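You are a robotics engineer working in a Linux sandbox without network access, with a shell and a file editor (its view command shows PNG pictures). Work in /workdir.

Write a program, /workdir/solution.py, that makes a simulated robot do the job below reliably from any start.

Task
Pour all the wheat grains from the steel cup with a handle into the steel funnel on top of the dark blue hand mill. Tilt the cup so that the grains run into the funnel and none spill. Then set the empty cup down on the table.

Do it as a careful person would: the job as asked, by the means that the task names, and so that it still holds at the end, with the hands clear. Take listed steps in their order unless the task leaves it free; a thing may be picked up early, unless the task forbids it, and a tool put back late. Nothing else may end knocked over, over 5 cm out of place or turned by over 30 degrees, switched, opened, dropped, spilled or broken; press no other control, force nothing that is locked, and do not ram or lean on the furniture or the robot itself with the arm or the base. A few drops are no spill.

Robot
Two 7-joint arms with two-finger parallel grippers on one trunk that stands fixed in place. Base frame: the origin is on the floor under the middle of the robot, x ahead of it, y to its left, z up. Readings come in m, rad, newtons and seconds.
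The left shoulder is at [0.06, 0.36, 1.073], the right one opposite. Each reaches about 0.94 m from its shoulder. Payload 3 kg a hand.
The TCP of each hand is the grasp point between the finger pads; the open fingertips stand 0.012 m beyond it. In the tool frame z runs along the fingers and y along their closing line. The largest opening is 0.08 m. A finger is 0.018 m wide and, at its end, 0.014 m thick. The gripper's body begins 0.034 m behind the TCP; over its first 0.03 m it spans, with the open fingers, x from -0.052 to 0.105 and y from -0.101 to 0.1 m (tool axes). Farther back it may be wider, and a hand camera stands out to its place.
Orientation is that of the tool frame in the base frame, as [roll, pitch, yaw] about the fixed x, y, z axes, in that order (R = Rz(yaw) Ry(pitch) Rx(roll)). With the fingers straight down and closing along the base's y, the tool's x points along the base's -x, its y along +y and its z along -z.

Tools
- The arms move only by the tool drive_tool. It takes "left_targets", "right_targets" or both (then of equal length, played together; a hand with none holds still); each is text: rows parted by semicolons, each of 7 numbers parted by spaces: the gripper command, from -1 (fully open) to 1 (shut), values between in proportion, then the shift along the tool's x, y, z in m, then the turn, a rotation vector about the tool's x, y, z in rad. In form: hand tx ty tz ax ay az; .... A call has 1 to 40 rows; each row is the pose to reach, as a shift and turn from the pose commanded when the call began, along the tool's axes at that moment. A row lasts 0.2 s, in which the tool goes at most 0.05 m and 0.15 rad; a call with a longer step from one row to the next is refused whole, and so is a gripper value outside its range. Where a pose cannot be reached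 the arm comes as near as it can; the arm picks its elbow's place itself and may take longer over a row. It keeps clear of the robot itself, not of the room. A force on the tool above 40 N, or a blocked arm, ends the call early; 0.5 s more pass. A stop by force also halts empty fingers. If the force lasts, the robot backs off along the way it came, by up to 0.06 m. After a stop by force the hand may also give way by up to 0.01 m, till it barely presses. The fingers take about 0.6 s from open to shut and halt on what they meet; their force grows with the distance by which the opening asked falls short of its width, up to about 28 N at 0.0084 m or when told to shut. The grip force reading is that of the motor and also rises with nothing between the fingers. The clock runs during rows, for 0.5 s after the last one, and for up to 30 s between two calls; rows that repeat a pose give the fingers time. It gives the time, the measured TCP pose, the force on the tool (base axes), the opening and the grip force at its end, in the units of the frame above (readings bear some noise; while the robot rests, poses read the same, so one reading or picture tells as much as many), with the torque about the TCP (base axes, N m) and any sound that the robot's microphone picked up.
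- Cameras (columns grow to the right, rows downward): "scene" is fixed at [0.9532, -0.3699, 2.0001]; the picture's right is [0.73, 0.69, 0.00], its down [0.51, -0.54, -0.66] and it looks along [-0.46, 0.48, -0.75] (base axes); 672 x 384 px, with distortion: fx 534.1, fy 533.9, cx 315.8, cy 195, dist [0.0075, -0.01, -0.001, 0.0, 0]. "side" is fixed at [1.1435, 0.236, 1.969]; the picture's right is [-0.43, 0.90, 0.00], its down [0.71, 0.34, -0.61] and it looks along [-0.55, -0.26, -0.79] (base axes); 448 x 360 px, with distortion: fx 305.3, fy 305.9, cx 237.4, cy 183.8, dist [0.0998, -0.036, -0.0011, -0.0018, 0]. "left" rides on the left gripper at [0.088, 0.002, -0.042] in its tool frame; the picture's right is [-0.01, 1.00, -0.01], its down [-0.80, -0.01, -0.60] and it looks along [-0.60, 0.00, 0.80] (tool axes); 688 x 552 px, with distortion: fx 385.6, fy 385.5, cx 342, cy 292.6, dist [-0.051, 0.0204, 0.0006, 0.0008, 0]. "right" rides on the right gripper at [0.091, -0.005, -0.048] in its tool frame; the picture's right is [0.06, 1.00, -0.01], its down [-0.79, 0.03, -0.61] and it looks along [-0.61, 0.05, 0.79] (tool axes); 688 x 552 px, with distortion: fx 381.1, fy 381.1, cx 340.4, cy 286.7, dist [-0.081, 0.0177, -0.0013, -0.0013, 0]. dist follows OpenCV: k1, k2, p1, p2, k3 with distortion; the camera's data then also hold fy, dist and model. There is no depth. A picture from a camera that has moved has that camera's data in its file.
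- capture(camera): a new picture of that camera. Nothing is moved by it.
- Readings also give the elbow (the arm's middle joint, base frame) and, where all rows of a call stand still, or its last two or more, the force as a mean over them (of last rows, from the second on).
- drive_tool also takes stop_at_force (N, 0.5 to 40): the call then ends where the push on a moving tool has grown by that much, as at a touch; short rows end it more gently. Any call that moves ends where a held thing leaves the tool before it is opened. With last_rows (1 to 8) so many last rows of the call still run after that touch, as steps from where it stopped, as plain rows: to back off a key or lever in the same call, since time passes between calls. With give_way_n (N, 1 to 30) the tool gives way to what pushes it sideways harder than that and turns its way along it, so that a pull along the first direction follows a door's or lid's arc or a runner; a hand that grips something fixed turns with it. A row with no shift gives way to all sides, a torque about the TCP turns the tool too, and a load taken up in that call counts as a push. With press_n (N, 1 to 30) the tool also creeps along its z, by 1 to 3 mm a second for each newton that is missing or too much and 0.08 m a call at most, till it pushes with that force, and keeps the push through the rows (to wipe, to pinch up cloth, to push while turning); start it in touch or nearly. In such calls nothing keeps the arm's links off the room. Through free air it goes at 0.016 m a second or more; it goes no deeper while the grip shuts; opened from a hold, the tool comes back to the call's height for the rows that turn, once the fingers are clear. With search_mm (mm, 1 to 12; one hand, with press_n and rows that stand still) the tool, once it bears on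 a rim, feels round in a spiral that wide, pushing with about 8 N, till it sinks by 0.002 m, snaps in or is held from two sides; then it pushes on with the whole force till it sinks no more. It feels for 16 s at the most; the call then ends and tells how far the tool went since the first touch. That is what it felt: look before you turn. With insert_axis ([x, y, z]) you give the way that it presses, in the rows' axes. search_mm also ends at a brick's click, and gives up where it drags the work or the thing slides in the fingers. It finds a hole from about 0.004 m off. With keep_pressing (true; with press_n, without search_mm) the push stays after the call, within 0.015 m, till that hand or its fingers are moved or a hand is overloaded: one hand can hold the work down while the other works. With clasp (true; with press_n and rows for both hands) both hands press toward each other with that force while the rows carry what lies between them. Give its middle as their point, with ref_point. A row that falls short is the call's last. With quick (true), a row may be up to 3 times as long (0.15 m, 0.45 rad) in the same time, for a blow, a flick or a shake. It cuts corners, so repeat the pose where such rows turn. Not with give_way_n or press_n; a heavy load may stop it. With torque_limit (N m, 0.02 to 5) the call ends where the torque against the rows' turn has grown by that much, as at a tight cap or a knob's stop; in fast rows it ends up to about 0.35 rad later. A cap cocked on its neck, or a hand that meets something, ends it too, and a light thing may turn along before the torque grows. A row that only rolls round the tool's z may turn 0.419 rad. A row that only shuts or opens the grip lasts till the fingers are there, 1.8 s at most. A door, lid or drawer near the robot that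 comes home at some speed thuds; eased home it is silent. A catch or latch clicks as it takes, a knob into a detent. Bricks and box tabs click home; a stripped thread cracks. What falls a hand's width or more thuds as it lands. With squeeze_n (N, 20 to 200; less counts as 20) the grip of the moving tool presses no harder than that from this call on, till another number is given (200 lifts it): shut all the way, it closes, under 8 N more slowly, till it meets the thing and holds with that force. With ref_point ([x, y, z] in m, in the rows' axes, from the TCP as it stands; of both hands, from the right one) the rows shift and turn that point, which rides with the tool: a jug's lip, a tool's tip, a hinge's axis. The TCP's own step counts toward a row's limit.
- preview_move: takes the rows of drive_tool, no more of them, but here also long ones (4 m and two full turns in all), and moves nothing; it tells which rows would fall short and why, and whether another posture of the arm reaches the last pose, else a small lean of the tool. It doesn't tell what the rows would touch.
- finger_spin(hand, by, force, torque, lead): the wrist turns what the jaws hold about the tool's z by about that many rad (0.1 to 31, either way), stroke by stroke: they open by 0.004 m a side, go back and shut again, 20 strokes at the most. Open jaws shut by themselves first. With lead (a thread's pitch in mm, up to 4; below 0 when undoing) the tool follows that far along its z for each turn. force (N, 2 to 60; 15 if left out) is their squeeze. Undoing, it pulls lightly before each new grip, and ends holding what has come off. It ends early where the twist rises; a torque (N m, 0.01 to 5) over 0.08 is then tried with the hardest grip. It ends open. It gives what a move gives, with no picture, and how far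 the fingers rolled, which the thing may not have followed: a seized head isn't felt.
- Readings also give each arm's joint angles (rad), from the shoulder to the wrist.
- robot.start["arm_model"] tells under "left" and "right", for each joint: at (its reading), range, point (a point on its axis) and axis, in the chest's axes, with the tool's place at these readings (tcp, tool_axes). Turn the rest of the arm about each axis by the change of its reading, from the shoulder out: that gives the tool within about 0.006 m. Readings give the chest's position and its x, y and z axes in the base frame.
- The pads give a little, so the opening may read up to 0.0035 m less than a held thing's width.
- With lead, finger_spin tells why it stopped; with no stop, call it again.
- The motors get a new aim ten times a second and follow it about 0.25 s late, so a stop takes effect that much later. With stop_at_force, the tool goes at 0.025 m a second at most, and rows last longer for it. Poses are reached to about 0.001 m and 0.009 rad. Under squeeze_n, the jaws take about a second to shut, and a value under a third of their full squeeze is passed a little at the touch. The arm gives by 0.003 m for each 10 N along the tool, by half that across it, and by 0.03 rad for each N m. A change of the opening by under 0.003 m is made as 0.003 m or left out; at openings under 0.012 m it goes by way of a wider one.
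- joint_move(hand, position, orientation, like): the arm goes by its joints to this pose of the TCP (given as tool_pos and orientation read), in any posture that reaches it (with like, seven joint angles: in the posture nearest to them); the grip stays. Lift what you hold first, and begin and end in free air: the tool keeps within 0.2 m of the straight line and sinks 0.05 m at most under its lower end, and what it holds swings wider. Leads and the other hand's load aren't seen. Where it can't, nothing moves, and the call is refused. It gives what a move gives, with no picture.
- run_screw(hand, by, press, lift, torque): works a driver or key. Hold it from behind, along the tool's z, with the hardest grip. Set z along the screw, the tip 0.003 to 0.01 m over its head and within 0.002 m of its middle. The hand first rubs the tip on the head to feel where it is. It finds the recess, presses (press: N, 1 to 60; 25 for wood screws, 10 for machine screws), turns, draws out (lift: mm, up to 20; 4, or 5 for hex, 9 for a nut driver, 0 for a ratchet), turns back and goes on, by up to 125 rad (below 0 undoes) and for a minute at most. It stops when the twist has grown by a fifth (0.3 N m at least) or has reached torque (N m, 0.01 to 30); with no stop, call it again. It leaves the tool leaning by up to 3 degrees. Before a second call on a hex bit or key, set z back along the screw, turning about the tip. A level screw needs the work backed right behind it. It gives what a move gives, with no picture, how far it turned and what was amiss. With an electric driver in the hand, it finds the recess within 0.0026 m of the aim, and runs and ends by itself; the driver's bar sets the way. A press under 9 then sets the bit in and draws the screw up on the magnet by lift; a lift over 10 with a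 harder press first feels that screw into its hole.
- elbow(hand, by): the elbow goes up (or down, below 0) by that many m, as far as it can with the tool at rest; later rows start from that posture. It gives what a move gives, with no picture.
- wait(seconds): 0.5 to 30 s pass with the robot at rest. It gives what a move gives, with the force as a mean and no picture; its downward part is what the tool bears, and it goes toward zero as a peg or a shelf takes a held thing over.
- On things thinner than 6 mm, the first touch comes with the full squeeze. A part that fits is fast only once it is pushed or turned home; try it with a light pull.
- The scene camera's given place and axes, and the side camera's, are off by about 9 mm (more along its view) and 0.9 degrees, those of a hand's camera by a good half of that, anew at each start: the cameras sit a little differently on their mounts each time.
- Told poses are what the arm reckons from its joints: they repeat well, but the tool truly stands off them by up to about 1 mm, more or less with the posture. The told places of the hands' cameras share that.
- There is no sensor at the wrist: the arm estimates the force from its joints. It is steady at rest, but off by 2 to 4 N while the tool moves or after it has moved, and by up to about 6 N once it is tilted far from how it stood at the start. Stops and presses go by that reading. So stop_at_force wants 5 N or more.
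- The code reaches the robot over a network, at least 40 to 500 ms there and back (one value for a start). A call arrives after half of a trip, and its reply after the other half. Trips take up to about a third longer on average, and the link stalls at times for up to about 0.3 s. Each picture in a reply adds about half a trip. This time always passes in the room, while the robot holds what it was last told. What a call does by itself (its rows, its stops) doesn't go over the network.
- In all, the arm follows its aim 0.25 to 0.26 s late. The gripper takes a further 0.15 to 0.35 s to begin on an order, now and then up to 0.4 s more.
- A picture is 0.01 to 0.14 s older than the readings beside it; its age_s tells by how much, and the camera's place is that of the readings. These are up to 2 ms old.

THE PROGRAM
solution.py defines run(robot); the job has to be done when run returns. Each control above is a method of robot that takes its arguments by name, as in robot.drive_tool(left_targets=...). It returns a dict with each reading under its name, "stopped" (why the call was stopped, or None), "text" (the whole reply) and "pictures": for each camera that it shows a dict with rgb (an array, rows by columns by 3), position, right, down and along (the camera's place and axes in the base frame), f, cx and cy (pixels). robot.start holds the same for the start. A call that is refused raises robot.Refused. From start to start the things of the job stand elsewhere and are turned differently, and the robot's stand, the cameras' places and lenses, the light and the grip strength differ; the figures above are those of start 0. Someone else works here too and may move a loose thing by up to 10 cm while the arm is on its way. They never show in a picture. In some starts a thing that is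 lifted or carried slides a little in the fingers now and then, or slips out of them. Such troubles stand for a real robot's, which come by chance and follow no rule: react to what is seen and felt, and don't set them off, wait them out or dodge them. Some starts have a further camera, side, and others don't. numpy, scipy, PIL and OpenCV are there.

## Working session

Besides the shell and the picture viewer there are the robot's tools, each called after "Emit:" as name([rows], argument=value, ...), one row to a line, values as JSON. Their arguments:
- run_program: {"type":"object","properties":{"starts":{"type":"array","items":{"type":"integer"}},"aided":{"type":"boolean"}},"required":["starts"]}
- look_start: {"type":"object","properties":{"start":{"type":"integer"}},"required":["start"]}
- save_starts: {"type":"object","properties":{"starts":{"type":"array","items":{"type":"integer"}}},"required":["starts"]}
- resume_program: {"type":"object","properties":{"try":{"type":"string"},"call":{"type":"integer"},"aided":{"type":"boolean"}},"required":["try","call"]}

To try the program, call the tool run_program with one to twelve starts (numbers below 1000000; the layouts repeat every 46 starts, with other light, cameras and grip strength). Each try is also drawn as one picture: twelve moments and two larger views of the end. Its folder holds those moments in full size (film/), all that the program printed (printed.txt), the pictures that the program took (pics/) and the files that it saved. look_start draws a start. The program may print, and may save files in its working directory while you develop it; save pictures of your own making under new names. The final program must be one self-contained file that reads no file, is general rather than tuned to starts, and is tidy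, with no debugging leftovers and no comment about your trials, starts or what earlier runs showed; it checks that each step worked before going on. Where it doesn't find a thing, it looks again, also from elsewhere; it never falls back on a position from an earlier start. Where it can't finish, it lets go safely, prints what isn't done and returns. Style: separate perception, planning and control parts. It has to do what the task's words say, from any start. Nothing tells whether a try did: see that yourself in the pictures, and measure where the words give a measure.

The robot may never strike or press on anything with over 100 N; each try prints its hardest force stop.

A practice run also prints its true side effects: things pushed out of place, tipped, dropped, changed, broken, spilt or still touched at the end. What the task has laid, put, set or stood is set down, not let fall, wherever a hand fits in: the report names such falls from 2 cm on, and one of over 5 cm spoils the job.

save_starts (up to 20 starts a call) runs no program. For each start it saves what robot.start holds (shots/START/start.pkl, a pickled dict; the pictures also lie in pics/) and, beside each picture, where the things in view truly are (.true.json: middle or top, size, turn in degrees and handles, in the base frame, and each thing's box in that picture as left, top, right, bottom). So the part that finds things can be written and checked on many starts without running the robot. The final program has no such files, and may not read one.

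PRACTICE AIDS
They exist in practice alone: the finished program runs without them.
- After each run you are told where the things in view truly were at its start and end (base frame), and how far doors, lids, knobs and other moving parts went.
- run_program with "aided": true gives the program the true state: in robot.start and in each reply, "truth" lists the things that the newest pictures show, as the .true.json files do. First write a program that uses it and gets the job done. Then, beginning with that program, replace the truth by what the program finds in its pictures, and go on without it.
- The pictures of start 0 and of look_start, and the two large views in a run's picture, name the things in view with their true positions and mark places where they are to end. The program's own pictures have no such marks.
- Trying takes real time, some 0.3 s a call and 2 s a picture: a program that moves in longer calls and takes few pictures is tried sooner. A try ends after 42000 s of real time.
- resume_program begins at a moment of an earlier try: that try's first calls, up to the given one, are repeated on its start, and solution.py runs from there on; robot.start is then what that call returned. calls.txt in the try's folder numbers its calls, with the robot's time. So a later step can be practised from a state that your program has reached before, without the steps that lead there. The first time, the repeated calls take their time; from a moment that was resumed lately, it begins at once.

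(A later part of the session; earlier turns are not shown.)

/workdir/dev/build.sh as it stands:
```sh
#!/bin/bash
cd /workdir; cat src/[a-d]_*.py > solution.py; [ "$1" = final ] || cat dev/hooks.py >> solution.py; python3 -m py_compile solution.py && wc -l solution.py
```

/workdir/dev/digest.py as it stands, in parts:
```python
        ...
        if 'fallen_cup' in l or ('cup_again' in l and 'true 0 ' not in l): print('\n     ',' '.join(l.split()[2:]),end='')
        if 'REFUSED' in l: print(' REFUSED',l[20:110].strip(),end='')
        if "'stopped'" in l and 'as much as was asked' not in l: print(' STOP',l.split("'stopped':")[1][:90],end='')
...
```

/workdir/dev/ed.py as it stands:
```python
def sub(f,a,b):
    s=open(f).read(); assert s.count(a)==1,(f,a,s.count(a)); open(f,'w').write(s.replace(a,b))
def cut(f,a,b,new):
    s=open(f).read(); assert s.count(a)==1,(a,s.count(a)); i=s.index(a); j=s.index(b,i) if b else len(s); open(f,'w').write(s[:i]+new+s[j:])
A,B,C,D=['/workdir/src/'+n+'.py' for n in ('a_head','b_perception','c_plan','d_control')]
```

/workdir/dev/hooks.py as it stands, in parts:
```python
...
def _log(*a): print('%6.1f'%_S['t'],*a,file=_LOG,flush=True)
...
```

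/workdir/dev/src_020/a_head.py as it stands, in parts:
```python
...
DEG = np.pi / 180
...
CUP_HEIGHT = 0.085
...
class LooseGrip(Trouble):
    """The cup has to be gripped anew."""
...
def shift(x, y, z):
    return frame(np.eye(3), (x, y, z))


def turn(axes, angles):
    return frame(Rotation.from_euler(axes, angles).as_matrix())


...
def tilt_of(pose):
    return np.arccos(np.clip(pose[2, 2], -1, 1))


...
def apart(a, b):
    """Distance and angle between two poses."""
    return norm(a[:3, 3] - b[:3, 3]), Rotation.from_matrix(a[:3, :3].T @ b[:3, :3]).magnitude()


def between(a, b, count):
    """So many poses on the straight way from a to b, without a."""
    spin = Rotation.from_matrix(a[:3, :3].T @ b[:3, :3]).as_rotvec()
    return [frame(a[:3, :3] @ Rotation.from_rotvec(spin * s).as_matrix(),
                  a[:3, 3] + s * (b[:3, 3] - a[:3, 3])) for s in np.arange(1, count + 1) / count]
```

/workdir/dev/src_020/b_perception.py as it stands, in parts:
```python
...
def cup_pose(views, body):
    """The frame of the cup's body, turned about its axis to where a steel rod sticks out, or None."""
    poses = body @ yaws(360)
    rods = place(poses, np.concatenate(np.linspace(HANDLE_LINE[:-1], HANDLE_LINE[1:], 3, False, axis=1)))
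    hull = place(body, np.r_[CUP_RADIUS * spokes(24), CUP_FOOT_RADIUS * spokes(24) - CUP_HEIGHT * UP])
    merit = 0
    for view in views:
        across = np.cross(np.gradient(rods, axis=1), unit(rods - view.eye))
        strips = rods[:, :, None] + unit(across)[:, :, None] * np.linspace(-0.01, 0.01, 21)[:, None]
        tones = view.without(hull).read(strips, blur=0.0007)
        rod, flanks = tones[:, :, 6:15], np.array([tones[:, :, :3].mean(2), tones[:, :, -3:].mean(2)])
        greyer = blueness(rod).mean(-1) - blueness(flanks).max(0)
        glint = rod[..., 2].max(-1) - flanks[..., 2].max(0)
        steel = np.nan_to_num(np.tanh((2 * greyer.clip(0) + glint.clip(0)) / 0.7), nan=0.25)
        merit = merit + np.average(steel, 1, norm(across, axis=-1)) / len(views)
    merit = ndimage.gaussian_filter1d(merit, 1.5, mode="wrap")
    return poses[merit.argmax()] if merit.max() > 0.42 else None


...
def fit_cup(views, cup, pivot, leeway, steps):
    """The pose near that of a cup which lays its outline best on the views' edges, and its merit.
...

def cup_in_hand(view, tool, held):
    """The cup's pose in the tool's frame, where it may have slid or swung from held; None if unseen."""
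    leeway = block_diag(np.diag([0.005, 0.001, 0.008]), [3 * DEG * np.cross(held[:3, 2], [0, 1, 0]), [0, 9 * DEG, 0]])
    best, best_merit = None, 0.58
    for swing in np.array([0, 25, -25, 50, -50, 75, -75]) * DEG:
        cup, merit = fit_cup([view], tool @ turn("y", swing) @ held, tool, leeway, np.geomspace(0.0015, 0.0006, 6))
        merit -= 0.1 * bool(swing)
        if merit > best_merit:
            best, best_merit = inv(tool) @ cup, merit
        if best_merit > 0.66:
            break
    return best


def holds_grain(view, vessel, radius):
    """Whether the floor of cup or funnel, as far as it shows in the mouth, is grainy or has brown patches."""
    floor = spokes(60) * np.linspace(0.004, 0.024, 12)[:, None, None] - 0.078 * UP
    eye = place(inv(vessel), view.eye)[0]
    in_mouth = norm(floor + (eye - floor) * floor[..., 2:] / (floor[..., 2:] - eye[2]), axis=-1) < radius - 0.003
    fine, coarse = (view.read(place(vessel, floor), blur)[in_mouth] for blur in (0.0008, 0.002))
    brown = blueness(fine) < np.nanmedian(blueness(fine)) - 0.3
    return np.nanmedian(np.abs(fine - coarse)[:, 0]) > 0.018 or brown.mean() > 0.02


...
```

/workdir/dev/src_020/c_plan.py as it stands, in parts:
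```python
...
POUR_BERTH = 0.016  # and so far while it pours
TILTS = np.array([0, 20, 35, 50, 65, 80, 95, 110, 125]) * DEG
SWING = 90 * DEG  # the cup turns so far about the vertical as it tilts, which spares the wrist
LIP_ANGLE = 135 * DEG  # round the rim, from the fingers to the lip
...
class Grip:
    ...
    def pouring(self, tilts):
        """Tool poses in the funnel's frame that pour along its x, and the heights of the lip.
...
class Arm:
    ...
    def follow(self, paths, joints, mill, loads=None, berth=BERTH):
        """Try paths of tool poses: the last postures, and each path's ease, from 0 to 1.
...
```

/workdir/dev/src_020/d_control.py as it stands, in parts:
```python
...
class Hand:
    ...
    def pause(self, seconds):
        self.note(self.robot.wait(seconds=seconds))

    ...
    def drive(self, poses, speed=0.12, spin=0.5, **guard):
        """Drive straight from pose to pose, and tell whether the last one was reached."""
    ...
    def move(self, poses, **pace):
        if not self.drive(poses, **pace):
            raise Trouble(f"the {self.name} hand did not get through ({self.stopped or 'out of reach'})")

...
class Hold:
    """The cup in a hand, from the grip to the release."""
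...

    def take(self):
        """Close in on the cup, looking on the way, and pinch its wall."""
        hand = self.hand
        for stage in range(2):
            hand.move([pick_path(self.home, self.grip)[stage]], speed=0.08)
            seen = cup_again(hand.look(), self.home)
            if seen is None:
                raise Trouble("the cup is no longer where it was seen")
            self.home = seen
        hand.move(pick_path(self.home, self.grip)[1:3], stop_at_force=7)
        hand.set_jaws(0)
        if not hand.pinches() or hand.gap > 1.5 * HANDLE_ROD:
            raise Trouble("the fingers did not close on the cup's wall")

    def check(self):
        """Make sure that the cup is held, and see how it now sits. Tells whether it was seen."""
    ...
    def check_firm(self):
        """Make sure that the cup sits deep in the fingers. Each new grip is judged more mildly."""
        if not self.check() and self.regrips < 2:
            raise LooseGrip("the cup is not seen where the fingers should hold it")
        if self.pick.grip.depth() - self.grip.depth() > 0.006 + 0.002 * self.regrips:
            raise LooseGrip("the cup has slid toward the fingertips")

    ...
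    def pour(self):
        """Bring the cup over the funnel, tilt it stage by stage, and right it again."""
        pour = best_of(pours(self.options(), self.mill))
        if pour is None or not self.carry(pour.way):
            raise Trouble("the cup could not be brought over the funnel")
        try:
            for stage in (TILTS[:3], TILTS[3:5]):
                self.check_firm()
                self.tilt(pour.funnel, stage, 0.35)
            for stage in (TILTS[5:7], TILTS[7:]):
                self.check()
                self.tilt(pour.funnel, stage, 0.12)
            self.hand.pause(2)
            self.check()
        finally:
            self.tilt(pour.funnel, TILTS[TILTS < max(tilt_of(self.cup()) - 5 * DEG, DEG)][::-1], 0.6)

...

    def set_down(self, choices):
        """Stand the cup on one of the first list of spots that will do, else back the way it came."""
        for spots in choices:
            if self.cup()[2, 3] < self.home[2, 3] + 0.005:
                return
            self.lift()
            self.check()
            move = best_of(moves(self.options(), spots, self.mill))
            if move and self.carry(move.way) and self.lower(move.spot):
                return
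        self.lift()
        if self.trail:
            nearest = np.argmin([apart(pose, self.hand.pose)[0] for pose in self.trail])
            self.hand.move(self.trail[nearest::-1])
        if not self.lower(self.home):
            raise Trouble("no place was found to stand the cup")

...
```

```bash
cd /workdir && cat > /tmp/e.py <<'EOF'
from ed import *
cut(B,"def cup_in_hand(","def holds_grain(",'''def cup_in_hand(view, tool, held):
    """The cup's pose in the tool's frame, where it may have slid or swung down from held; None if unseen."""
    leeway = block_diag(np.diag([0.005, 0.001, 0.008]), [3 * DEG * np.cross(held[:3, 2], [0, 1, 0]), [0, 9 * DEG, 0]])
    swings = np.array([0, 25, -25, 50, -50, 75, -75]) * DEG
    guesses = tool @ turn("y", swings[:, None]) @ held
    heights = (guesses @ shift(0, 0, -CUP_HEIGHT / 2))[:, 2, 3]
    for swing, guess, height in zip(swings, guesses, heights):
        if height <= heights[0]:
            cup, merit = fit_cup([view], guess, tool, leeway, np.geomspace(0.0015, 0.0006, 6))
            if merit > (0.74 if swing else 0.57) and apart(cup, guess)[1] < 25 * DEG:
                return inv(tool) @ cup
    return None


''')
sub(B,"merit.max() > 0.42","merit.max() > 0.37")
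sub(D,'''    def take(self):
''','''    def can_reach(self, poses):
        """Whether the arm gets through these poses and keeps off the mill and the table."""
        path = between(self.hand.aim, poses[0], 4) + list(poses[1:])
        return self.hand.arm.follow([path], self.hand.joints, self.mill, berth=POUR_BERTH)[1][0] > 0

    def take(self):
''')
cut(D,"        try:\n            for stage in (TILTS[:3]","    def set_down(",'''        try:
            for stage in np.split(TILTS, [3, 5, 7]):
                running = stage[-1] > RUNNING_TILT
                self.check() if running else self.check_firm()
                poses = pour.funnel @ self.grip.pouring(stage)[0]
                if not self.can_reach(poses):
                    raise LooseGrip("the cup can't be tilted further as it now sits")
                self.hand.move(poses, speed=0.055, spin=0.12 if running else 0.35)
            self.hand.pause(2)
            self.check()
        finally:
            back = TILTS[TILTS < max(tilt_of(self.cup()) - 5 * DEG, DEG)][::-1]
            self.hand.move(pour.funnel @ self.grip.pouring(back)[0], speed=0.095, spin=0.6)

    def lower(self, spot):
        """Lower the cup upright onto a spot, and tell whether it came to bear on the table."""
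        for height, speed in ((0.03, 0.025), (-0.012, 0.012)):
            self.check()
            goal = [shift(0, 0, height) @ spot @ self.grip.tool]
            if not (self.can_reach(goal) and self.hand.drive(goal, speed=speed, stop_at_force=6)):
                break
        self.check()
        return self.cup()[2, 3] < spot[2, 3] + 0.01

''')
sub(D,'''                self.check() if running else self.check_firm()
''','''                if running:
                    self.check()
                else:
                    self.check_firm()
''')
sub(C,"SWING = 90","RUNNING_TILT = 65 * DEG  # from here on the grains may run, and the cup is tilted slowly\nSWING = 90")
EOF
dev/py /tmp/e.py && cat >> dev/hooks.py <<'EOF'
_cr=Hold.can_reach
def _cr2(self,poses):
    r=_cr(self,poses)
    if not r: _log('CANTREACH')
    return r
Hold.can_reach=_cr2
EOF
sed -i "s/        if 'REFUSED' in l:/        if 'CANTREACH' in l: print(' CANTREACH',end='')\n        if 'REFUSED' in l:/" dev/digest.py; dev/build.sh; export OMP_NUM_THREADS=1 OPENBLAS_NUM_THREADS=1; (dev/py dev/t_hand.py 019 020 > /tmp/a.txt & dev/py dev/t_hand.py 021 016 > /tmp/b.txt; wait); grep -h "NONE\|(\|none" /tmp/a.txt /tmp/b.txt
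```

```text
1290 solution.py
019_start49:043  21 22 22(+3°#45) 19 20 20
019_start55:011  19 20(+3°#12) 20(+3°#13) 19 19 19
020_start100:011  18 20(+3°#12) 19 19 18 18 19 20 18 19 19
020_start101:042  29 27 31 29 28 27 27 32(+4°#49) 29 29 29
none 0 tilt [0.6 1.5 2.6 4.8] centre [1.9 3.  4.4 7.3] 0.29s each
016_start17:020  24(+3°#20) 19 19 19 19 19
016_start18:008  26(+3°#08)
021_start109:026  25(+3°#26) 26 27 27 25 24(-3°#31) 28 27 25 27 27 27 27 NONE#39 28
021_start113:041  28 28 29 27 24(-3°#45) 28 28 29 27 27 28
none 1 tilt [0.6 1.1 2.1 3.4] centre [1.8 2.8 4.  5.6] 0.32s each
```

Emit:
run_program(starts=[116,117,118,119,120,121,122,123,124,125,109,138], aided=true)

```text
start 116: the program ran to its end; ended at 207 s after 96 calls; force stops 0; side effects: none; picture: runs/022_start116/film.png
truly, at the start (base frame, m): cup of wheat middle [0.694, 0.148, 0.901], turned -138.0 degrees; grain mill's hopper middle [0.686, -0.086, 1.176], turned 1.0 degrees
truly, at the end (base frame, m): cup of wheat middle [0.415, 0.001, 0.901], turned -61.0 degrees; grain mill's hopper middle [0.686, -0.086, 1.176], turned 1.0 degrees
truly, parts that move: grain mill crank turns from 0 (shut) to 360 (open) degrees: 0 at the start, 0 to 0 on the way, 0 at the end; burr screw turns from 0 (shut) to 90 (open) degrees: 0 at the start, 0 to 0 on the way, 0 at the end; grain mill crank grip turns from 0 (shut) to 360 (open) degrees: 0 at the start, 0 to 0 on the way, 0 at the end; kitchen scale tare button slides from 0 (shut) to 2 (open) mm: -0 at the start, -0 to -0 on the way, -0 at the end; table left south drawer slides from 0 (shut) to 288 (open) mm: 0 at the start, 0 to 0 on the way, 0 at the end
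The wheat is in the funnel and the empty cup stands on the table.

start 117: the program ran to its end; ended at 175 s after 92 calls; force stops 0; side effects: none; picture: runs/022_start117/film.png
truly, at the start (base frame, m): cup of wheat middle [0.693, 0.483, 0.901], turned 79.0 degrees; grain mill's hopper middle [0.726, -0.086, 1.176], turned 4.0 degrees
truly, at the end (base frame, m): cup of wheat middle [0.475, -0.027, 0.901], turned -59.0 degrees; grain mill's hopper middle [0.726, -0.086, 1.176], turned 4.0 degrees
truly, parts that move: grain mill crank turns from 0 (shut) to 360 (open) degrees: 0 at the start, 0 to 0 on the way, 0 at the end; burr screw turns from 0 (shut) to 90 (open) degrees: 0 at the start, 0 to 0 on the way, 0 at the end; kitchen scale tare button slides from 0 (shut) to 2 (open) mm: -0 at the start, -0 to -0 on the way, -0 at the end; grain mill crank grip turns from 0 (shut) to 360 (open) degrees: 0 at the start, 0 to 0 on the way, 0 at the end; table left south drawer slides from 0 (shut) to 288 (open) mm: 0 at the start, 0 to 0 on the way, 0 at the end
The wheat is in the funnel and the empty cup stands on the table.

start 118: the program ran to its end; ended at 206 s after 94 calls; force stops 0; side effects: none; picture: runs/022_start118/film.png
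truly, at the start (base frame, m): cup of wheat middle [0.843, 0.268, 0.906], turned 138.0 degrees; grain mill's hopper middle [0.715, -0.265, 1.182], turned -7.0 degrees
truly, at the end (base frame, m): cup of wheat middle [0.543, 0.201, 0.906], turned -61.0 degrees; grain mill's hopper middle [0.715, -0.265, 1.182], turned -7.0 degrees
truly, parts that move: grain mill crank turns from 0 (shut) to 360 (open) degrees: 0 at the start, 0 to 0 on the way, 0 at the end; burr screw turns from 0 (shut) to 90 (open) degrees: 0 at the start, 0 to 0 on the way, 0 at the end; kitchen scale tare button slides from 0 (shut) to 2 (open) mm: -0 at the start, -0 to -0 on the way, -0 at the end; grain mill crank grip turns from 0 (shut) to 360 (open) degrees: 0 at the start, 0 to 0 on the way, 0 at the end
The wheat is in the funnel and the empty cup stands on the table.

start 119: the program ran to its end; ended at 175 s after 94 calls; force stops 0; side effects: none; picture: runs/022_start119/film.png
truly, at the start (base frame, m): cup of wheat middle [0.637, 0.286, 0.905], turned 104.0 degrees; grain mill's hopper middle [0.741, -0.16, 1.18], turned 4.0 degrees
truly, at the end (base frame, m): cup of wheat middle [0.638, 0.01, 0.905], turned -118.0 degrees; grain mill's hopper middle [0.741, -0.16, 1.18], turned 4.0 degrees
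truly, parts that move: grain mill crank turns from 0 (shut) to 360 (open) degrees: 0 at the start, 0 to 0 on the way, 0 at the end; burr screw turns from 0 (shut) to 90 (open) degrees: 0 at the start, 0 to 0 on the way, 0 at the end; kitchen scale tare button slides from 0 (shut) to 2 (open) mm: -0 at the start, -0 to -0 on the way, -0 at the end; grain mill crank grip turns from 0 (shut) to 360 (open) degrees: 0 at the start, 0 to 0 on the way, 0 at the end; table right north drawer slides from 0 (shut) to 288 (open) mm: 0 at the start, 0 to 0 on the way, 0 at the end
The wheat is in the funnel and the empty cup stands on the table.

start 120: the program ran to its end; ended at 516 s after 213 calls; force stops 0; side effects: wheat cup tipped; wheat cup on the floor; picture: runs/022_start120/film.png
truly, at the start (base frame, m): cup of wheat middle [0.76, 0.308, 0.893], turned -8.0 degrees; grain mill's hopper middle [0.734, -0.096, 1.168], turned 5.0 degrees
truly, at the end (base frame, m): cup of wheat middle [0.296, -0.156, 0.033], turned 30.0 degrees; grain mill's hopper middle [0.734, -0.096, 1.168], turned 5.0 degrees
truly, parts that move: grain mill crank turns from 0 (shut) to 360 (open) degrees: 0 at the start, 0 to 0 on the way, 0 at the end; burr screw turns from 0 (shut) to 90 (open) degrees: 0 at the start, 0 to 0 on the way, 0 at the end; kitchen scale tare button slides from 0 (shut) to 2 (open) mm: -0 at the start, -0 to -0 on the way, -0 at the end; grain mill crank grip turns from 0 (shut) to 360 (open) degrees: 0 at the start, 0 to 0 on the way, 0 at the end; table left south drawer slides from 0 (shut) to 288 (open) mm: 0 at the start, 0 to 0 on the way, 0 at the end
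While setting the cup down: the cup has slipped out of the fingers.
Looking again, because the left hand did not get through (stopped in row 7 (left hand): the held thing left the tool; the commanded pose is now the measured one).
Not done: the cup was not found on the table. The cup has been poured.

start 121: the program ran to its end; ended at 238 s after 136 calls; force stops 0; side effects: none; picture: runs/022_start121/film.png
truly, at the start (base frame, m): cup of wheat middle [0.651, -0.055, 0.912], turned -100.0 degrees; grain mill's hopper middle [0.684, -0.214, 1.187], turned -7.0 degrees
truly, at the end (base frame, m): cup of wheat middle [0.722, 0.068, 0.912], turned -57.0 degrees; grain mill's hopper middle [0.684, -0.214, 1.187], turned -7.0 degrees
truly, parts that move: grain mill crank turns from 0 (shut) to 360 (open) degrees: 0 at the start, 0 to 0 on the way, 0 at the end; burr screw turns from 0 (shut) to 90 (open) degrees: 0 at the start, 0 to 0 on the way, 0 at the end; grain mill crank grip turns from 0 (shut) to 360 (open) degrees: 0 at the start, 0 to 0 on the way, 0 at the end; kitchen scale tare button slides from 0 (shut) to 2 (open) mm: -0 at the start, -0 to -0 on the way, -0 at the end
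Looking again, because the cup has slid toward the fingertips.
The wheat is in the funnel and the empty cup stands on the table.

start 122: the program ran to its end; ended at 562 s after 220 calls; force stops 0; side effects: wheat cup tipped; picture: runs/022_start122/film.png
truly, at the start (base frame, m): cup of wheat middle [0.718, 0.317, 0.902], turned -17.0 degrees; grain mill's hopper middle [0.714, -0.101, 1.178], turned 6.0 degrees
truly, at the end (base frame, m): cup of wheat middle [0.467, 0.442, 0.027], turned 143.0 degrees; grain mill's hopper middle [0.714, -0.101, 1.178], turned 6.0 degrees
truly, parts that move: grain mill crank turns from 0 (shut) to 360 (open) degrees: 0 at the start, -1.1 to 0 on the way, -1.1 at the end; burr screw turns from 0 (shut) to 90 (open) degrees: 0 at the start, 0 to 0 on the way, 0 at the end; kitchen scale tare button slides from 0 (shut) to 2 (open) mm: -0 at the start, -0 to -0 on the way, -0 at the end; grain mill crank grip turns from 0 (shut) to 360 (open) degrees: 0 at the start, 0 to 4.7 on the way, 4.7 at the end; table left south drawer slides from 0 (shut) to 288 (open) mm: 0 at the start, 0 to 0 on the way, 0 at the end
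While setting the cup down: the cup has slipped out of the fingers.
Not done: the cup was not found on the table. The cup has been poured.

start 123: the program ran to its end; ended at 202 s after 96 calls; force stops 0; side effects: none; picture: runs/022_start123/film.png
truly, at the start (base frame, m): cup of wheat middle [0.732, 0.239, 0.909], turned 85.0 degrees; grain mill's hopper middle [0.732, -0.082, 1.184], turned 5.0 degrees
truly, at the end (base frame, m): cup of wheat middle [0.454, -0.019, 0.909], turned -59.0 degrees; grain mill's hopper middle [0.732, -0.082, 1.184], turned 5.0 degrees
truly, parts that move: grain mill crank turns from 0 (shut) to 360 (open) degrees: 0 at the start, 0 to 0 on the way, 0 at the end; burr screw turns from 0 (shut) to 90 (open) degrees: 0 at the start, 0 to 0 on the way, 0 at the end; kitchen scale tare button slides from 0 (shut) to 2 (open) mm: -0 at the start, -0 to -0 on the way, -0 at the end; grain mill crank grip turns from 0 (shut) to 360 (open) degrees: 0 at the start, 0 to 0 on the way, 0 at the end; table left south drawer slides from 0 (shut) to 288 (open) mm: 0 at the start, 0 to 0 on the way, 0 at the end
The wheat is in the funnel and the empty cup stands on the table.

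start 124: the program ran to its end; ended at 241 s after 131 calls; force stops 0; side effects: none; picture: runs/022_start124/film.png
truly, at the start (base frame, m): cup of wheat middle [0.819, 0.178, 0.897], turned -36.0 degrees; grain mill's hopper middle [0.675, -0.19, 1.172], turned -6.0 degrees
truly, at the end (base frame, m): cup of wheat middle [0.416, -0.031, 0.897], turned -60.0 degrees; grain mill's hopper middle [0.675, -0.19, 1.172], turned -6.0 degrees
truly, parts that move: burr screw turns from 0 (shut) to 90 (open) degrees: 0 at the start, 0 to 0 on the way, 0 at the end; grain mill crank turns from 0 (shut) to 360 (open) degrees: 0 at the start, 0 to 0 on the way, 0 at the end; grain mill crank grip turns from 0 (shut) to 360 (open) degrees: 0 at the start, 0 to 0 on the way, 0 at the end; kitchen scale tare button slides from 0 (shut) to 2 (open) mm: -0 at the start, -0 to -0 on the way, -0 at the end
Looking again, because the cup has slid toward the fingertips.
The wheat is in the funnel and the empty cup stands on the table.

start 125: the program ran to its end; ended at 774 s after 278 calls; force stops 0; side effects: wheat cup tipped; picture: runs/022_start125/film.png
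truly, at the start (base frame, m): cup of wheat middle [0.747, 0.052, 0.903], turned 150.0 degrees; grain mill's hopper middle [0.747, -0.068, 1.178], turned 4.0 degrees
truly, at the end (base frame, m): cup of wheat middle [0.549, -0.154, 0.887], turned -144.0 degrees; grain mill's hopper middle [0.747, -0.068, 1.178], turned 4.0 degrees
truly, parts that move: grain mill crank turns from 0 (shut) to 360 (open) degrees: 0 at the start, 0 to 0 on the way, 0 at the end; burr screw turns from 0 (shut) to 90 (open) degrees: 0 at the start, 0 to 0 on the way, 0 at the end; grain mill crank grip turns from 0 (shut) to 360 (open) degrees: 0 at the start, 0 to 0 on the way, 0 at the end; table left south drawer slides from 0 (shut) to 288 (open) mm: 0 at the start, 0 to 0 on the way, 0 at the end; kitchen scale tare button slides from 0 (shut) to 2 (open) mm: -0 at the start, -0 to -0 on the way, -0 at the end
Looking again, because the cup has slid toward the fingertips.
While setting the cup down: the cup has slipped out of the fingers.
Looking again, because neither hand can get at the cup.
Looking again, because neither hand can get at the cup.
Looking again, because neither hand can get at the cup.
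Looking again, because neither hand can get at the cup.
Looking again, because neither hand can get at the cup.
Looking again, because neither hand can get at the cup.
Looking again, because neither hand can get at the cup.
Looking again, because neither hand can get at the cup.
Looking again, because neither hand can get at the cup.
Looking again, because neither hand can get at the cup.
Looking again, because neither hand can get at the cup.
Not done: the cup was not seen standing empty on the table. The cup has been poured.

start 109: the program ran to its end; ended at 193 s after 92 calls; force stops 0; side effects: none; picture: runs/022_start109/film.png
truly, at the start (base frame, m): cup of wheat middle [0.818, -0.056, 0.905], turned -65.0 degrees; grain mill's hopper middle [0.637, -0.264, 1.18], turned -6.0 degrees
truly, at the end (base frame, m): cup of wheat middle [0.446, 0.245, 0.905], turned 85.0 degrees; grain mill's hopper middle [0.637, -0.264, 1.18], turned -6.0 degrees
truly, parts that move: grain mill crank turns from 0 (shut) to 360 (open) degrees: 0 at the start, 0 to 0 on the way, 0 at the end; burr screw turns from 0 (shut) to 90 (open) degrees: 0 at the start, 0 to 0 on the way, 0 at the end; grain mill crank grip turns from 0 (shut) to 360 (open) degrees: 0 at the start, 0 to 0 on the way, 0 at the end; kitchen scale tare button slides from 0 (shut) to 2 (open) mm: -0 at the start, -0 to -0 on the way, -0 at the end
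The wheat is in the funnel and the empty cup stands on the table.

start 138: the program ran to its end; ended at 223 s after 93 calls; force stops 0; side effects: none; picture: runs/022_start138/film.png
truly, at the start (base frame, m): cup of wheat middle [0.795, 0.213, 0.907], turned -48.0 degrees; grain mill's hopper middle [0.749, -0.159, 1.182], turned 3.0 degrees
truly, at the end (base frame, m): cup of wheat middle [0.503, 0.26, 0.907], turned -29.0 degrees; grain mill's hopper middle [0.749, -0.159, 1.182], turned 3.0 degrees
truly, parts that move: grain mill crank turns from 0 (shut) to 360 (open) degrees: 0 at the start, 0 to 0 on the way, 0 at the end; burr screw turns from 0 (shut) to 90 (open) degrees: 0 at the start, 0 to 0 on the way, 0 at the end; kitchen scale tare button slides from 0 (shut) to 2 (open) mm: -0 at the start, -0 to -0 on the way, -0 at the end; grain mill crank grip turns from 0 (shut) to 360 (open) degrees: 0 at the start, 0 to 0 on the way, 0 at the end
The wheat is in the funnel and the empty cup stands on the table.
```

```bash
cd /workdir && python3 dev/digest.py 022 | cut -c1-330 | grep -v "^      [0-9]* fallen\|^   None" | head -90
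```

```text
== 022_start109 OK  F[-0.2  0.3  0.7]
   left ease 1.00 cost 0.41 side -1 pitch 70 ang 164 spot [0.444 0.22  0.948] :: g3.9 23 23 23 23 23 23
   right ease 1.00 cost 0.12 side -1 pitch 79 ang 200 POUR :: g2.9 25 25 27 28 g2.7 25 g2.9 25 g2.7 27 27 28 NONE#35 NONE#36
   min room 0.019
== 022_start116 OK  F[ 0.7 -0.   0. ]
   left ease 1.00 cost 0.38 side -1 pitch 79 ang 236 spot [0.404 0.024 0.943] :: g2.7 27 28 28 29 29 29
   right ease 1.00 cost 0.07 side -1 pitch 79 ang 200 POUR :: g2.7 27 28 28 27 26 26 28 27 27 27 27
   min room 0.017
== 022_start117 OK  F[-0.2 -0.5 -1.5]
   left ease 1.00 cost 0.30 side -1 pitch 79 ang 164 spot [ 0.464 -0.004  0.941] :: g2.9 28 27 27 26 27 27
   right ease 1.00 cost 0.07 side -1 pitch 79 ang 200 POUR :: g2.8 27 26 28 27 g2.9 27 g2.8 27 27 29 29 28 27
   min room 0.016
== 022_start118 OK  F[-0.6  1.2  0.1]
   left ease 0.91 cost 0.40 side 1 pitch 79 ang 236 spot [0.532 0.224 0.949] :: g3.0 27 27 27 27 27 27
   right ease 1.00 cost 0.08 side -1 pitch 79 ang 200 POUR :: g3.0 28 28 27 28 28 28 29 28 28 28 g2.7 28
   min room 0.015
== 022_start119 OK  F[1.7 0.6 0.1]
   left ease 1.00 cost 0.31 side 1 pitch 79 ang 128 spot [0.648 0.032 0.947] :: g2.9 27 27 27 28 27 27
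   right ease 0.97 cost 0.08 side -1 pitch 79 ang 200 POUR :: g3.1 30 29 31 30 28 28 29 g2.9 31 29 30 30
   min room 0.016
== 022_start120 While setting the cup down: the cup has slipped out of the fingers. Looking again, because the left hand did not get through (stopped in row 7 (left hand): the held thing left the tool; the commanded pose is now the measured one). Not done: the cup was not found on the table. The cup has been poured.  F[-0.  -0.1
   left ease 1.00 cost 0.31 side 1 pitch 79 ang 164 spot [0.444 0.02  0.934] :: g2.9 28 29 29 28 28 28
   right ease 0.98 cost 0.07 side -1 pitch 79 ang 200 POUR :: g2.9 29 30 30 30 30 29 28 30 STOP  'stopped in row 20 (right hand): the held thing left the tool; the commanded pose is now 
   left ease 0.41 cost 0.77 side 1 pitch 48 ang 188 spot [0.476 0.404 0.934] ::
      39 cup_again tilt 87.0 true 85 err [1. 0. 1.]
      40 cup_again tilt 85.9 true 85 err [ 0. -0. 1.] g6.1 9 STOP  'stopped in row 7 (left hand): the held thing left the tool; the commanded pose is now th
   min room 0.017
== 022_start121 Looking again, because the cup has slid toward the fingertips. OK  F[ 0.4 -0.   0.2]
   left ease 1.00 cost 0.29 side 1 pitch 79 ang 164 spot [0.708 0.088 0.954] :: g2.9 27 27 26 27 27 26
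   right ease 1.00 cost 0.08 side -1 pitch 79 ang 200 POUR :: g2.9 27 19 19 18 19 19
   right ease 1.00 cost 0.08 side -1 pitch 79 ang 200 POUR :: g2.9 26 26 25 25 26 26 26 26 25 25 26
   min room 0.015
== 022_start122 While setting the cup down: the cup has slipped out of the fingers. Not done: the cup was not found on the table. The cup has been poured.  F[ 0.3 -1.1 -1.1]
   left ease 1.00 cost 0.29 side 1 pitch 79 ang 164 spot [0.42  0.02  0.944] :: g3.0 28 27 27 27 27 27
   right ease 1.00 cost 0.07 side -1 pitch 79 ang 200 POUR :: g3.0 27 27 28 27 26 26 g2.6 26 27 STOP  'stopped in row 11 (right hand): the held thing left the tool; the commanded pose is now 
   min room 0.017
== 022_start123 OK  F[-0.5  0.2 -2.3]
   left ease 1.00 cost 0.41 side -1 pitch 79 ang 128 spot [0.444 0.    0.949] :: g2.8 27 28 29 28 29 29
   right ease 1.00 cost 0.17 side -1 pitch 70 ang 200 POUR :: g3.0 24 23 g2.8 25 25 22 22 23 24 23 23 23
   min room 0.018
== 022_start124 Looking again, because the cup has slid toward the fingertips. OK  F[ 0.1 -1.9  1.2]
   left ease 1.00 cost 0.29 side 1 pitch 79 ang 164 spot [ 0.404 -0.008  0.94 ] :: g3.0 26 22 22 22 22 22
   right ease 1.00 cost 0.07 side -1 pitch 79 ang 200 POUR :: g2.7 29 24 22 22 23 24 24
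   right ease 1.00 cost 0.07 side -1 pitch 79 ang 200 POUR :: g2.7 29 29 29 28 g3.0 28 g2.7 28 29 30 28 28 28
   min room 0.018
== 022_start125 Looking again, because the cup has slid toward the fingertips. While setting the cup down: the cup has slipped out of the fingers. Looking again, because neither hand can get at the cup. Looking again, because neither hand can get at the cup. Looking again, because neither hand can get at the cup. Looking again, 
   left ease 0.28 cost 0.83 side -1 pitch 62 ang 272 spot [ 0.472 -0.04   0.945] :: g3.3 18 18 18 19 20 20
   right ease 0.95 cost 0.17 side -1 pitch 70 ang 200 POUR :: g3.0 24 g2.7 3 4 4 3 3
   right ease 0.95 cost 0.17 side -1 pitch 70 ang 200 POUR :: g3.0 24 25 18 16 16 17 17 17 STOP  'stopped in row 16 (right hand): the held thing left the tool; the commanded pose is now 
   min room 0.017
== 022_start138 OK  F[-0.1  2.2 -2.3]
   left ease 1.00 cost 0.49 side -1 pitch 70 ang 236 spot [0.48  0.272 0.947] :: g3.9 22 g2.8 18 18 18 18 18
   right ease 0.88 cost 0.08 side -1 pitch 79 ang 200 POUR :: g2.8 28 28 30 29 29 28 29 29 28 29 29
   min room 0.016
```

```bash
cd /workdir && for s in 120 122 125; do echo "=== $s"; n=$(grep -n "left the tool" runs/022_start$s/log.txt | head -1 | cut -d: -f1); sed -n "$((n-22)),$((n+2))p" runs/022_start$s/log.txt | cut -c1-250; done
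```

```text
=== 120
  94.2 SEE 23 cup_again tilt 0.0 true 0 err [ 0. -2. -3.]
  96.8 drive r [0.408 0.036 0.973] q [ 0.61  0.01  0.26  2.39 -0.17  0.58 -2.98]  room 0.134 gap 0.0362 F [ 0.  0. -0.] 
  96.8 SEE 24 find [0.446 0.02  0.935] cup err [-0.1 -0.6 -0.7]
  96.8 SEE 25 cup_again tilt 0.0 true 0 err [-0. -1. -0.]
 100.8 drive r [0.421 0.042 0.907] q [ 0.61  0.18  0.23  2.37 -0.3   0.44 -2.88]  room 0.084 gap 0.0362 F [-1. -0. -2.] 
 102.5 drive r [0.421 0.042 0.907] q [ 0.61  0.18  0.23  2.37 -0.3   0.44 -2.88]  room 0.084 gap 0.0029 F [-0. -1. -1.] 
 102.5 SEE 26 cup_in_hand tilt 0.6 true 0 err [0. 2. 1.] rot [-0.8  0.3 -0.1] pos [-31.2 -11.8 -29.6]
 105.5 drive r [0.421 0.042 1.014] q [ 0.58 -0.03  0.27  2.31 -0.12  0.69 -3.02]  room 0.158 gap 0.0029 F [ 2. -1. -4.] 
 105.5 SEE 27 cup_in_hand tilt 0.3 true 0 err [-0.  1.  2.] rot [0.3 0.  0. ] pos [-31.1 -11.9 -30.4]
 110.8 drive r [ 0.61  -0.196  1.287] q [ 0.32 -0.04 -0.    1.61 -0.09  1.41 -3.07]  room 0.098 gap 0.0029 F [ 2.  0. -3.] 
 110.8 SEE 28 cup_in_hand tilt 0.3 true 1 err [1. 1. 2.] rot [-0.  -0.3 -0. ] pos [-31.1 -12.4 -30.5]
 115.4 drive r [ 0.68  -0.138  1.314] q [ 0.22  0.4  -0.02  0.96  0.44  1.72 -2.24]  room 0.087 gap 0.0029 F [-1. -1. -3.] 
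 115.4 SEE 29 cup_in_hand tilt 34.5 true 35 err [ 2. -1.  1.] rot [0.  0.3 0. ] pos [-31.1 -12.2 -30. ]
 119.5 drive r [ 0.774 -0.073  1.313] q [ 0.28  0.33  0.02  1.32  0.79  0.85 -1.83]  room 0.052 gap 0.0029 F [ 1.  2. -4.] 
 119.5 SEE 30 cup_in_hand tilt 64.9 true 65 err [ 0. -2.  0.] rot [ 0. -0.  0.] pos [-31.1 -12.5 -30.3]
 125.3 drive r [ 0.775 -0.07   1.316] q [ 0.11  0.28  0.22  1.5   1.62  0.69 -2.52]  room 0.017 gap 0.0029 F [ 1. -0. -4.] 
 125.3 SEE 31 cup_in_hand tilt 95.0 true 95 err [ 1. -0. -1.] rot [-0.   0.2 -0. ] pos [-31.5 -12.1 -29. ]
 131.0 drive r [ 0.756 -0.106  1.34 ] q [-0.02  0.23  0.25  1.7   2.28  1.09 -3.02]  room 0.018 gap 0.0029 F [ 2.  1. -6.] 
 133.6 wait r [ 0.756 -0.106  1.34 ] q [-0.02  0.23  0.25  1.7   2.28  1.08 -3.02]  room 0.018 gap 0.0029 F [ 3.  0. -6.] 
 133.6 SEE 32 cup_in_hand tilt 124.6 true 125 err [ 1. -0. -1.] rot [-0.1  0.2 -0. ] pos [-31.6 -12.  -28.8]
 140.7 drive r [ 0.609 -0.195  1.288] q [ 0.24 -0.04  0.07  1.6  -0.08  1.43 -3.07]  room 0.098 gap 0.0029 F [ 0. -0. -3.] 
 140.7 SEE 33 cup_in_hand tilt 0.4 true 1 err [2. 1. 2.] rot [ 0.1 -0.1  0. ] pos [-31.3 -12.  -30.8]
 145.9 drive r [0.42  0.041 1.014] q [ 0.51 -0.03  0.34  2.31 -0.12  0.71 -3.03]  room 0.158 gap 0.0 F [-0. -1. -2.] {'stopped': 'stopped in row 20 (right hand): the held thing left the tool; the commanded pose is now the measured one', 'heard': 'thu
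 147.9 drive r [0.42  0.041 1.014] q [ 0.51 -0.03  0.34  2.31 -0.12  0.71 -3.03]  room 0.157 gap 0.0358 F [-0. -1. -2.] 
 149.9 drive r [0.411 0.037 1.064] q [ 0.52 -0.12  0.34  2.27 -0.06  0.83 -3.06]  room 0.175 gap 0.0358 F [ 0.  0. -2.] 
=== 122
  98.7 SEE 23 cup_again tilt 0.0 true 0 err [ 1.  1. -1.]
 101.6 drive r [0.383 0.038 0.984] q [ 0.66 -0.06  0.24  2.43 -0.14  0.6  -2.99]  room 0.143 gap 0.036 F [ 0. -1. -2.] 
 101.6 SEE 24 find [0.421 0.023 0.945] cup err [0.3 1.5 0.1]
 101.6 SEE 25 cup_again tilt 0.0 true 0 err [0. 1. 1.]
 106.0 drive r [0.395 0.044 0.917] q [ 0.65  0.12  0.23  2.42 -0.27  0.44 -2.89]  room 0.084 gap 0.036 F [ 0.  1. -1.] 
 107.8 drive r [0.395 0.044 0.917] q [ 0.65  0.12  0.23  2.42 -0.27  0.44 -2.9 ]  room 0.085 gap 0.003 F [ 0.  1. -2.] 
 107.8 SEE 26 cup_in_hand tilt 0.5 true 0 err [ 1.  2. -1.] rot [-0.   0.5 -0. ] pos [-31.8 -11.8 -27.3]
 111.3 drive r [0.395 0.044 1.027] q [ 0.64 -0.09  0.25  2.35 -0.1   0.72 -3.04]  room 0.168 gap 0.003 F [ 1.  1. -4.] 
 111.3 SEE 27 cup_in_hand tilt 0.8 true 0 err [ 1.  2. -1.] rot [-0.   0.4 -0. ] pos [-31.7 -12.3 -27.3]
 117.1 drive r [ 0.591 -0.204  1.3  ] q [ 0.37 -0.09 -0.04  1.63 -0.1   1.45 -3.08]  room 0.099 gap 0.003 F [-0. -0. -3.] 
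 117.1 SEE 28 cup_in_hand tilt 0.2 true 1 err [ 1.  1. -1.] rot [ 0.3 -0.1  0.1] pos [-31.7 -11.8 -28.2]
 122.3 drive r [ 0.662 -0.146  1.326] q [ 0.25  0.35 -0.07  1.    0.46  1.76 -2.29]  room 0.089 gap 0.003 F [-2. -0. -4.] 
 122.3 SEE 29 cup_in_hand tilt 34.7 true 35 err [ 1.  1. -1.] rot [-0.   0.1 -0. ] pos [-31.7 -11.8 -27.4]
 126.8 drive r [ 0.752 -0.08   1.325] q [ 0.31  0.26 -0.04  1.39  0.83  0.89 -1.88]  room 0.054 gap 0.003 F [-0. -0. -2.] 
 126.8 SEE 30 cup_in_hand tilt 64.9 true 65 err [ 2.  2. -1.] rot [0.3 0.6 0.1] pos [-31.5 -12.2 -26.4]
 132.9 drive r [ 0.754 -0.079  1.326] q [ 0.18  0.21  0.1   1.58  1.64  0.78 -2.53]  room 0.017 gap 0.003 F [-1. -0. -3.] 
 132.9 SEE 31 cup_in_hand tilt 95.1 true 95 err [2. 0. 0.] rot [-0.7 -0.7 -0.1] pos [-31.6 -11.8 -26.7]
 138.8 drive r [ 0.736 -0.113  1.351] q [ 0.08  0.16  0.12  1.77  2.27  1.14 -2.98]  room 0.019 gap 0.0026 F [-0.  1. -3.] 
 141.6 wait r [ 0.735 -0.113  1.351] q [ 0.08  0.16  0.12  1.77  2.27  1.14 -2.98]  room 0.018 gap 0.0026 F [-1.  1. -3.] 
 141.6 SEE 32 cup_in_hand tilt 124.6 true 125 err [2. 1. 1.] rot [-0.   0.3 -0. ] pos [-31.5 -11.8 -26.8]
 149.0 drive r [ 0.592 -0.203  1.301] q [ 0.29 -0.09  0.03  1.62 -0.09  1.46 -3.1 ]  room 0.100 gap 0.0026 F [-0.  1. -2.] 
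 149.0 SEE 33 cup_in_hand tilt 0.3 true 1 err [ 1.  1. -1.] rot [ 0.2 -0.3  0. ] pos [-31.7 -11.6 -27.7]
 152.6 drive r [ 0.485 -0.07   1.152] q [ 0.51 -0.23  0.11  2.16 -0.08  1.06 -3.09]  room 0.087 gap 0.0 F [ 1.  0. -0.] {'stopped': 'stopped in row 11 (right hand): the held thing left the tool; the commanded pose is now the measured one', 'heard': '
 154.6 drive r [ 0.484 -0.07   1.153] q [ 0.51 -0.24  0.11  2.16 -0.08  1.06 -3.09]  room 0.086 gap 0.036 F [ 1.  0. -1.] {'heard': 'thud, thud'}
 156.6 joint r [ 0.477 -0.125  1.258] q [ 0.49 -0.34  0.08  2.   -0.15  1.34 -2.47] dq 0.00 room 0.108 gap 0.036 F [ 0.  1. -0.] 
=== 125
 158.2 SEE 38 cup_again tilt 0.0 true 0 err [-1.  1. -3.]
 160.8 drive r [ 0.436 -0.005  0.984] q [ 0.5  -0.06  0.28  2.46 -0.44  0.52 -2.31]  room 0.139 gap 0.0357 F [ 1.  2. -2.] 
 160.8 SEE 39 find [ 0.471 -0.037  0.944] cup err [ 0.3  0.4 -0.8]
 160.8 SEE 40 cup_again tilt 0.0 true 0 err [-0.  0. -1.]
 164.9 drive r [ 0.46  -0.005  0.92 ] q [ 0.48  0.13  0.24  2.41 -0.66  0.4  -2.15]  room 0.081 gap 0.0357 F [0. 2. 0.] 
 166.6 drive r [ 0.46  -0.005  0.92 ] q [ 0.48  0.13  0.24  2.41 -0.66  0.4  -2.15]  room 0.081 gap 0.003 F [1. 2. 0.] 
 166.6 SEE 41 cup_in_hand tilt 1.0 true 0 err [ 1.  2. -1.] rot [1.  0.2 0.3] pos [-31.6 -12.7 -24.9]
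 169.9 drive r [ 0.46  -0.005  1.03 ] q [ 0.48 -0.1   0.28  2.37 -0.34  0.63 -2.43]  room 0.131 gap 0.003 F [ 1.  2. -3.] 
 169.9 SEE 42 cup_in_hand tilt 1.4 true 0 err [ 1.  2. -1.] rot [0.1 0.2 0. ] pos [-31.5 -12.7 -25.4]
 175.2 drive r [ 0.611 -0.148  1.303] q [ 0.35 -0.06  0.08  1.63 -0.2   1.3  -2.81]  room 0.102 gap 0.003 F [ 1.  1. -3.] 
 175.2 SEE 43 cup_in_hand tilt 2.8 true 3 err [2. 1. 0.] rot [-0.2  2.9 -0.1] pos [-32.3 -14.2 -18.6]
 180.0 drive r [ 0.69  -0.105  1.335] q [ 0.25  0.49  0.07  0.75  0.28  1.74 -1.99]  room 0.098 gap 0.003 F [ 2.  1. -2.] 
 180.0 SEE 44 cup_in_hand tilt 34.5 true 34 err [ 1.  0. -2.] rot [-0.5  0.6 -0.1] pos [-32.7 -13.2 -16.8]
 184.1 drive r [ 0.783 -0.057  1.331] q [ 0.3   0.37  0.05  1.22  0.49  0.8  -1.49]  room 0.067 gap 0.003 F [ 1.  3. -4.] 
 184.1 SEE 45 cup_in_hand tilt 64.9 true 64 err [ 1.  1. -1.] rot [-0.  0. -0.] pos [-32.8 -13.  -16.8]
 189.8 drive r [ 0.784 -0.056  1.32 ] q [ 0.06  0.32  0.4   1.46  1.42  0.38 -2.35]  room 0.017 gap 0.003 F [ 3.  2. -5.] 
 189.8 SEE 46 cup_in_hand tilt 95.1 true 94 err [2. 0. 0.] rot [ 0.4 -0.4  0.1] pos [-32.6 -13.2 -17.4]
 195.5 drive r [ 0.762 -0.087  1.344] q [-0.12  0.22  0.46  1.65  2.35  0.79 -3.12]  room 0.017 gap 0.003 F [ 4.  3. -4.] 
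 198.2 wait r [ 0.762 -0.086  1.344] q [-0.12  0.22  0.46  1.65  2.34  0.79 -3.12]  room 0.017 gap 0.003 F [ 4.  3. -4.] 
 198.2 SEE 47 cup_in_hand tilt 124.7 true 124 err [1. 1. 0.] rot [-0.2  0.1 -0. ] pos [-32.6 -13.1 -17.7]
 205.3 drive r [ 0.611 -0.147  1.31 ] q [ 0.27 -0.02  0.15  1.54 -0.18  1.39 -2.82]  room 0.107 gap 0.003 F [ 1.  1. -1.] 
 205.3 SEE 48 cup_in_hand tilt 0.4 true 1 err [ 2.  1. -1.] rot [0.2 0.1 0.1] pos [-32.7 -13.3 -17.9]
 209.8 drive r [ 0.493 -0.036  1.097] q [ 0.39 -0.14  0.29  2.22 -0.21  0.87 -2.61]  room 0.106 gap 0.0 F [ 2.  1. -0.] {'stopped': 'stopped in row 16 (right hand): the held thing left the tool; the commanded pose is now the measured one', 'heard': '
 211.8 drive r [ 0.493 -0.036  1.097] q [ 0.39 -0.14  0.29  2.22 -0.21  0.87 -2.61]  room 0.107 gap 0.036 F [ 2.  1. -0.] 
 214.2 joint r [ 0.491 -0.193  1.296] q [ 0.42 -0.38  0.02  1.93 -0.17  1.44 -1.58] dq 0.00 room 0.173 gap 0.036 F [ 0.  2. -1.] 
```

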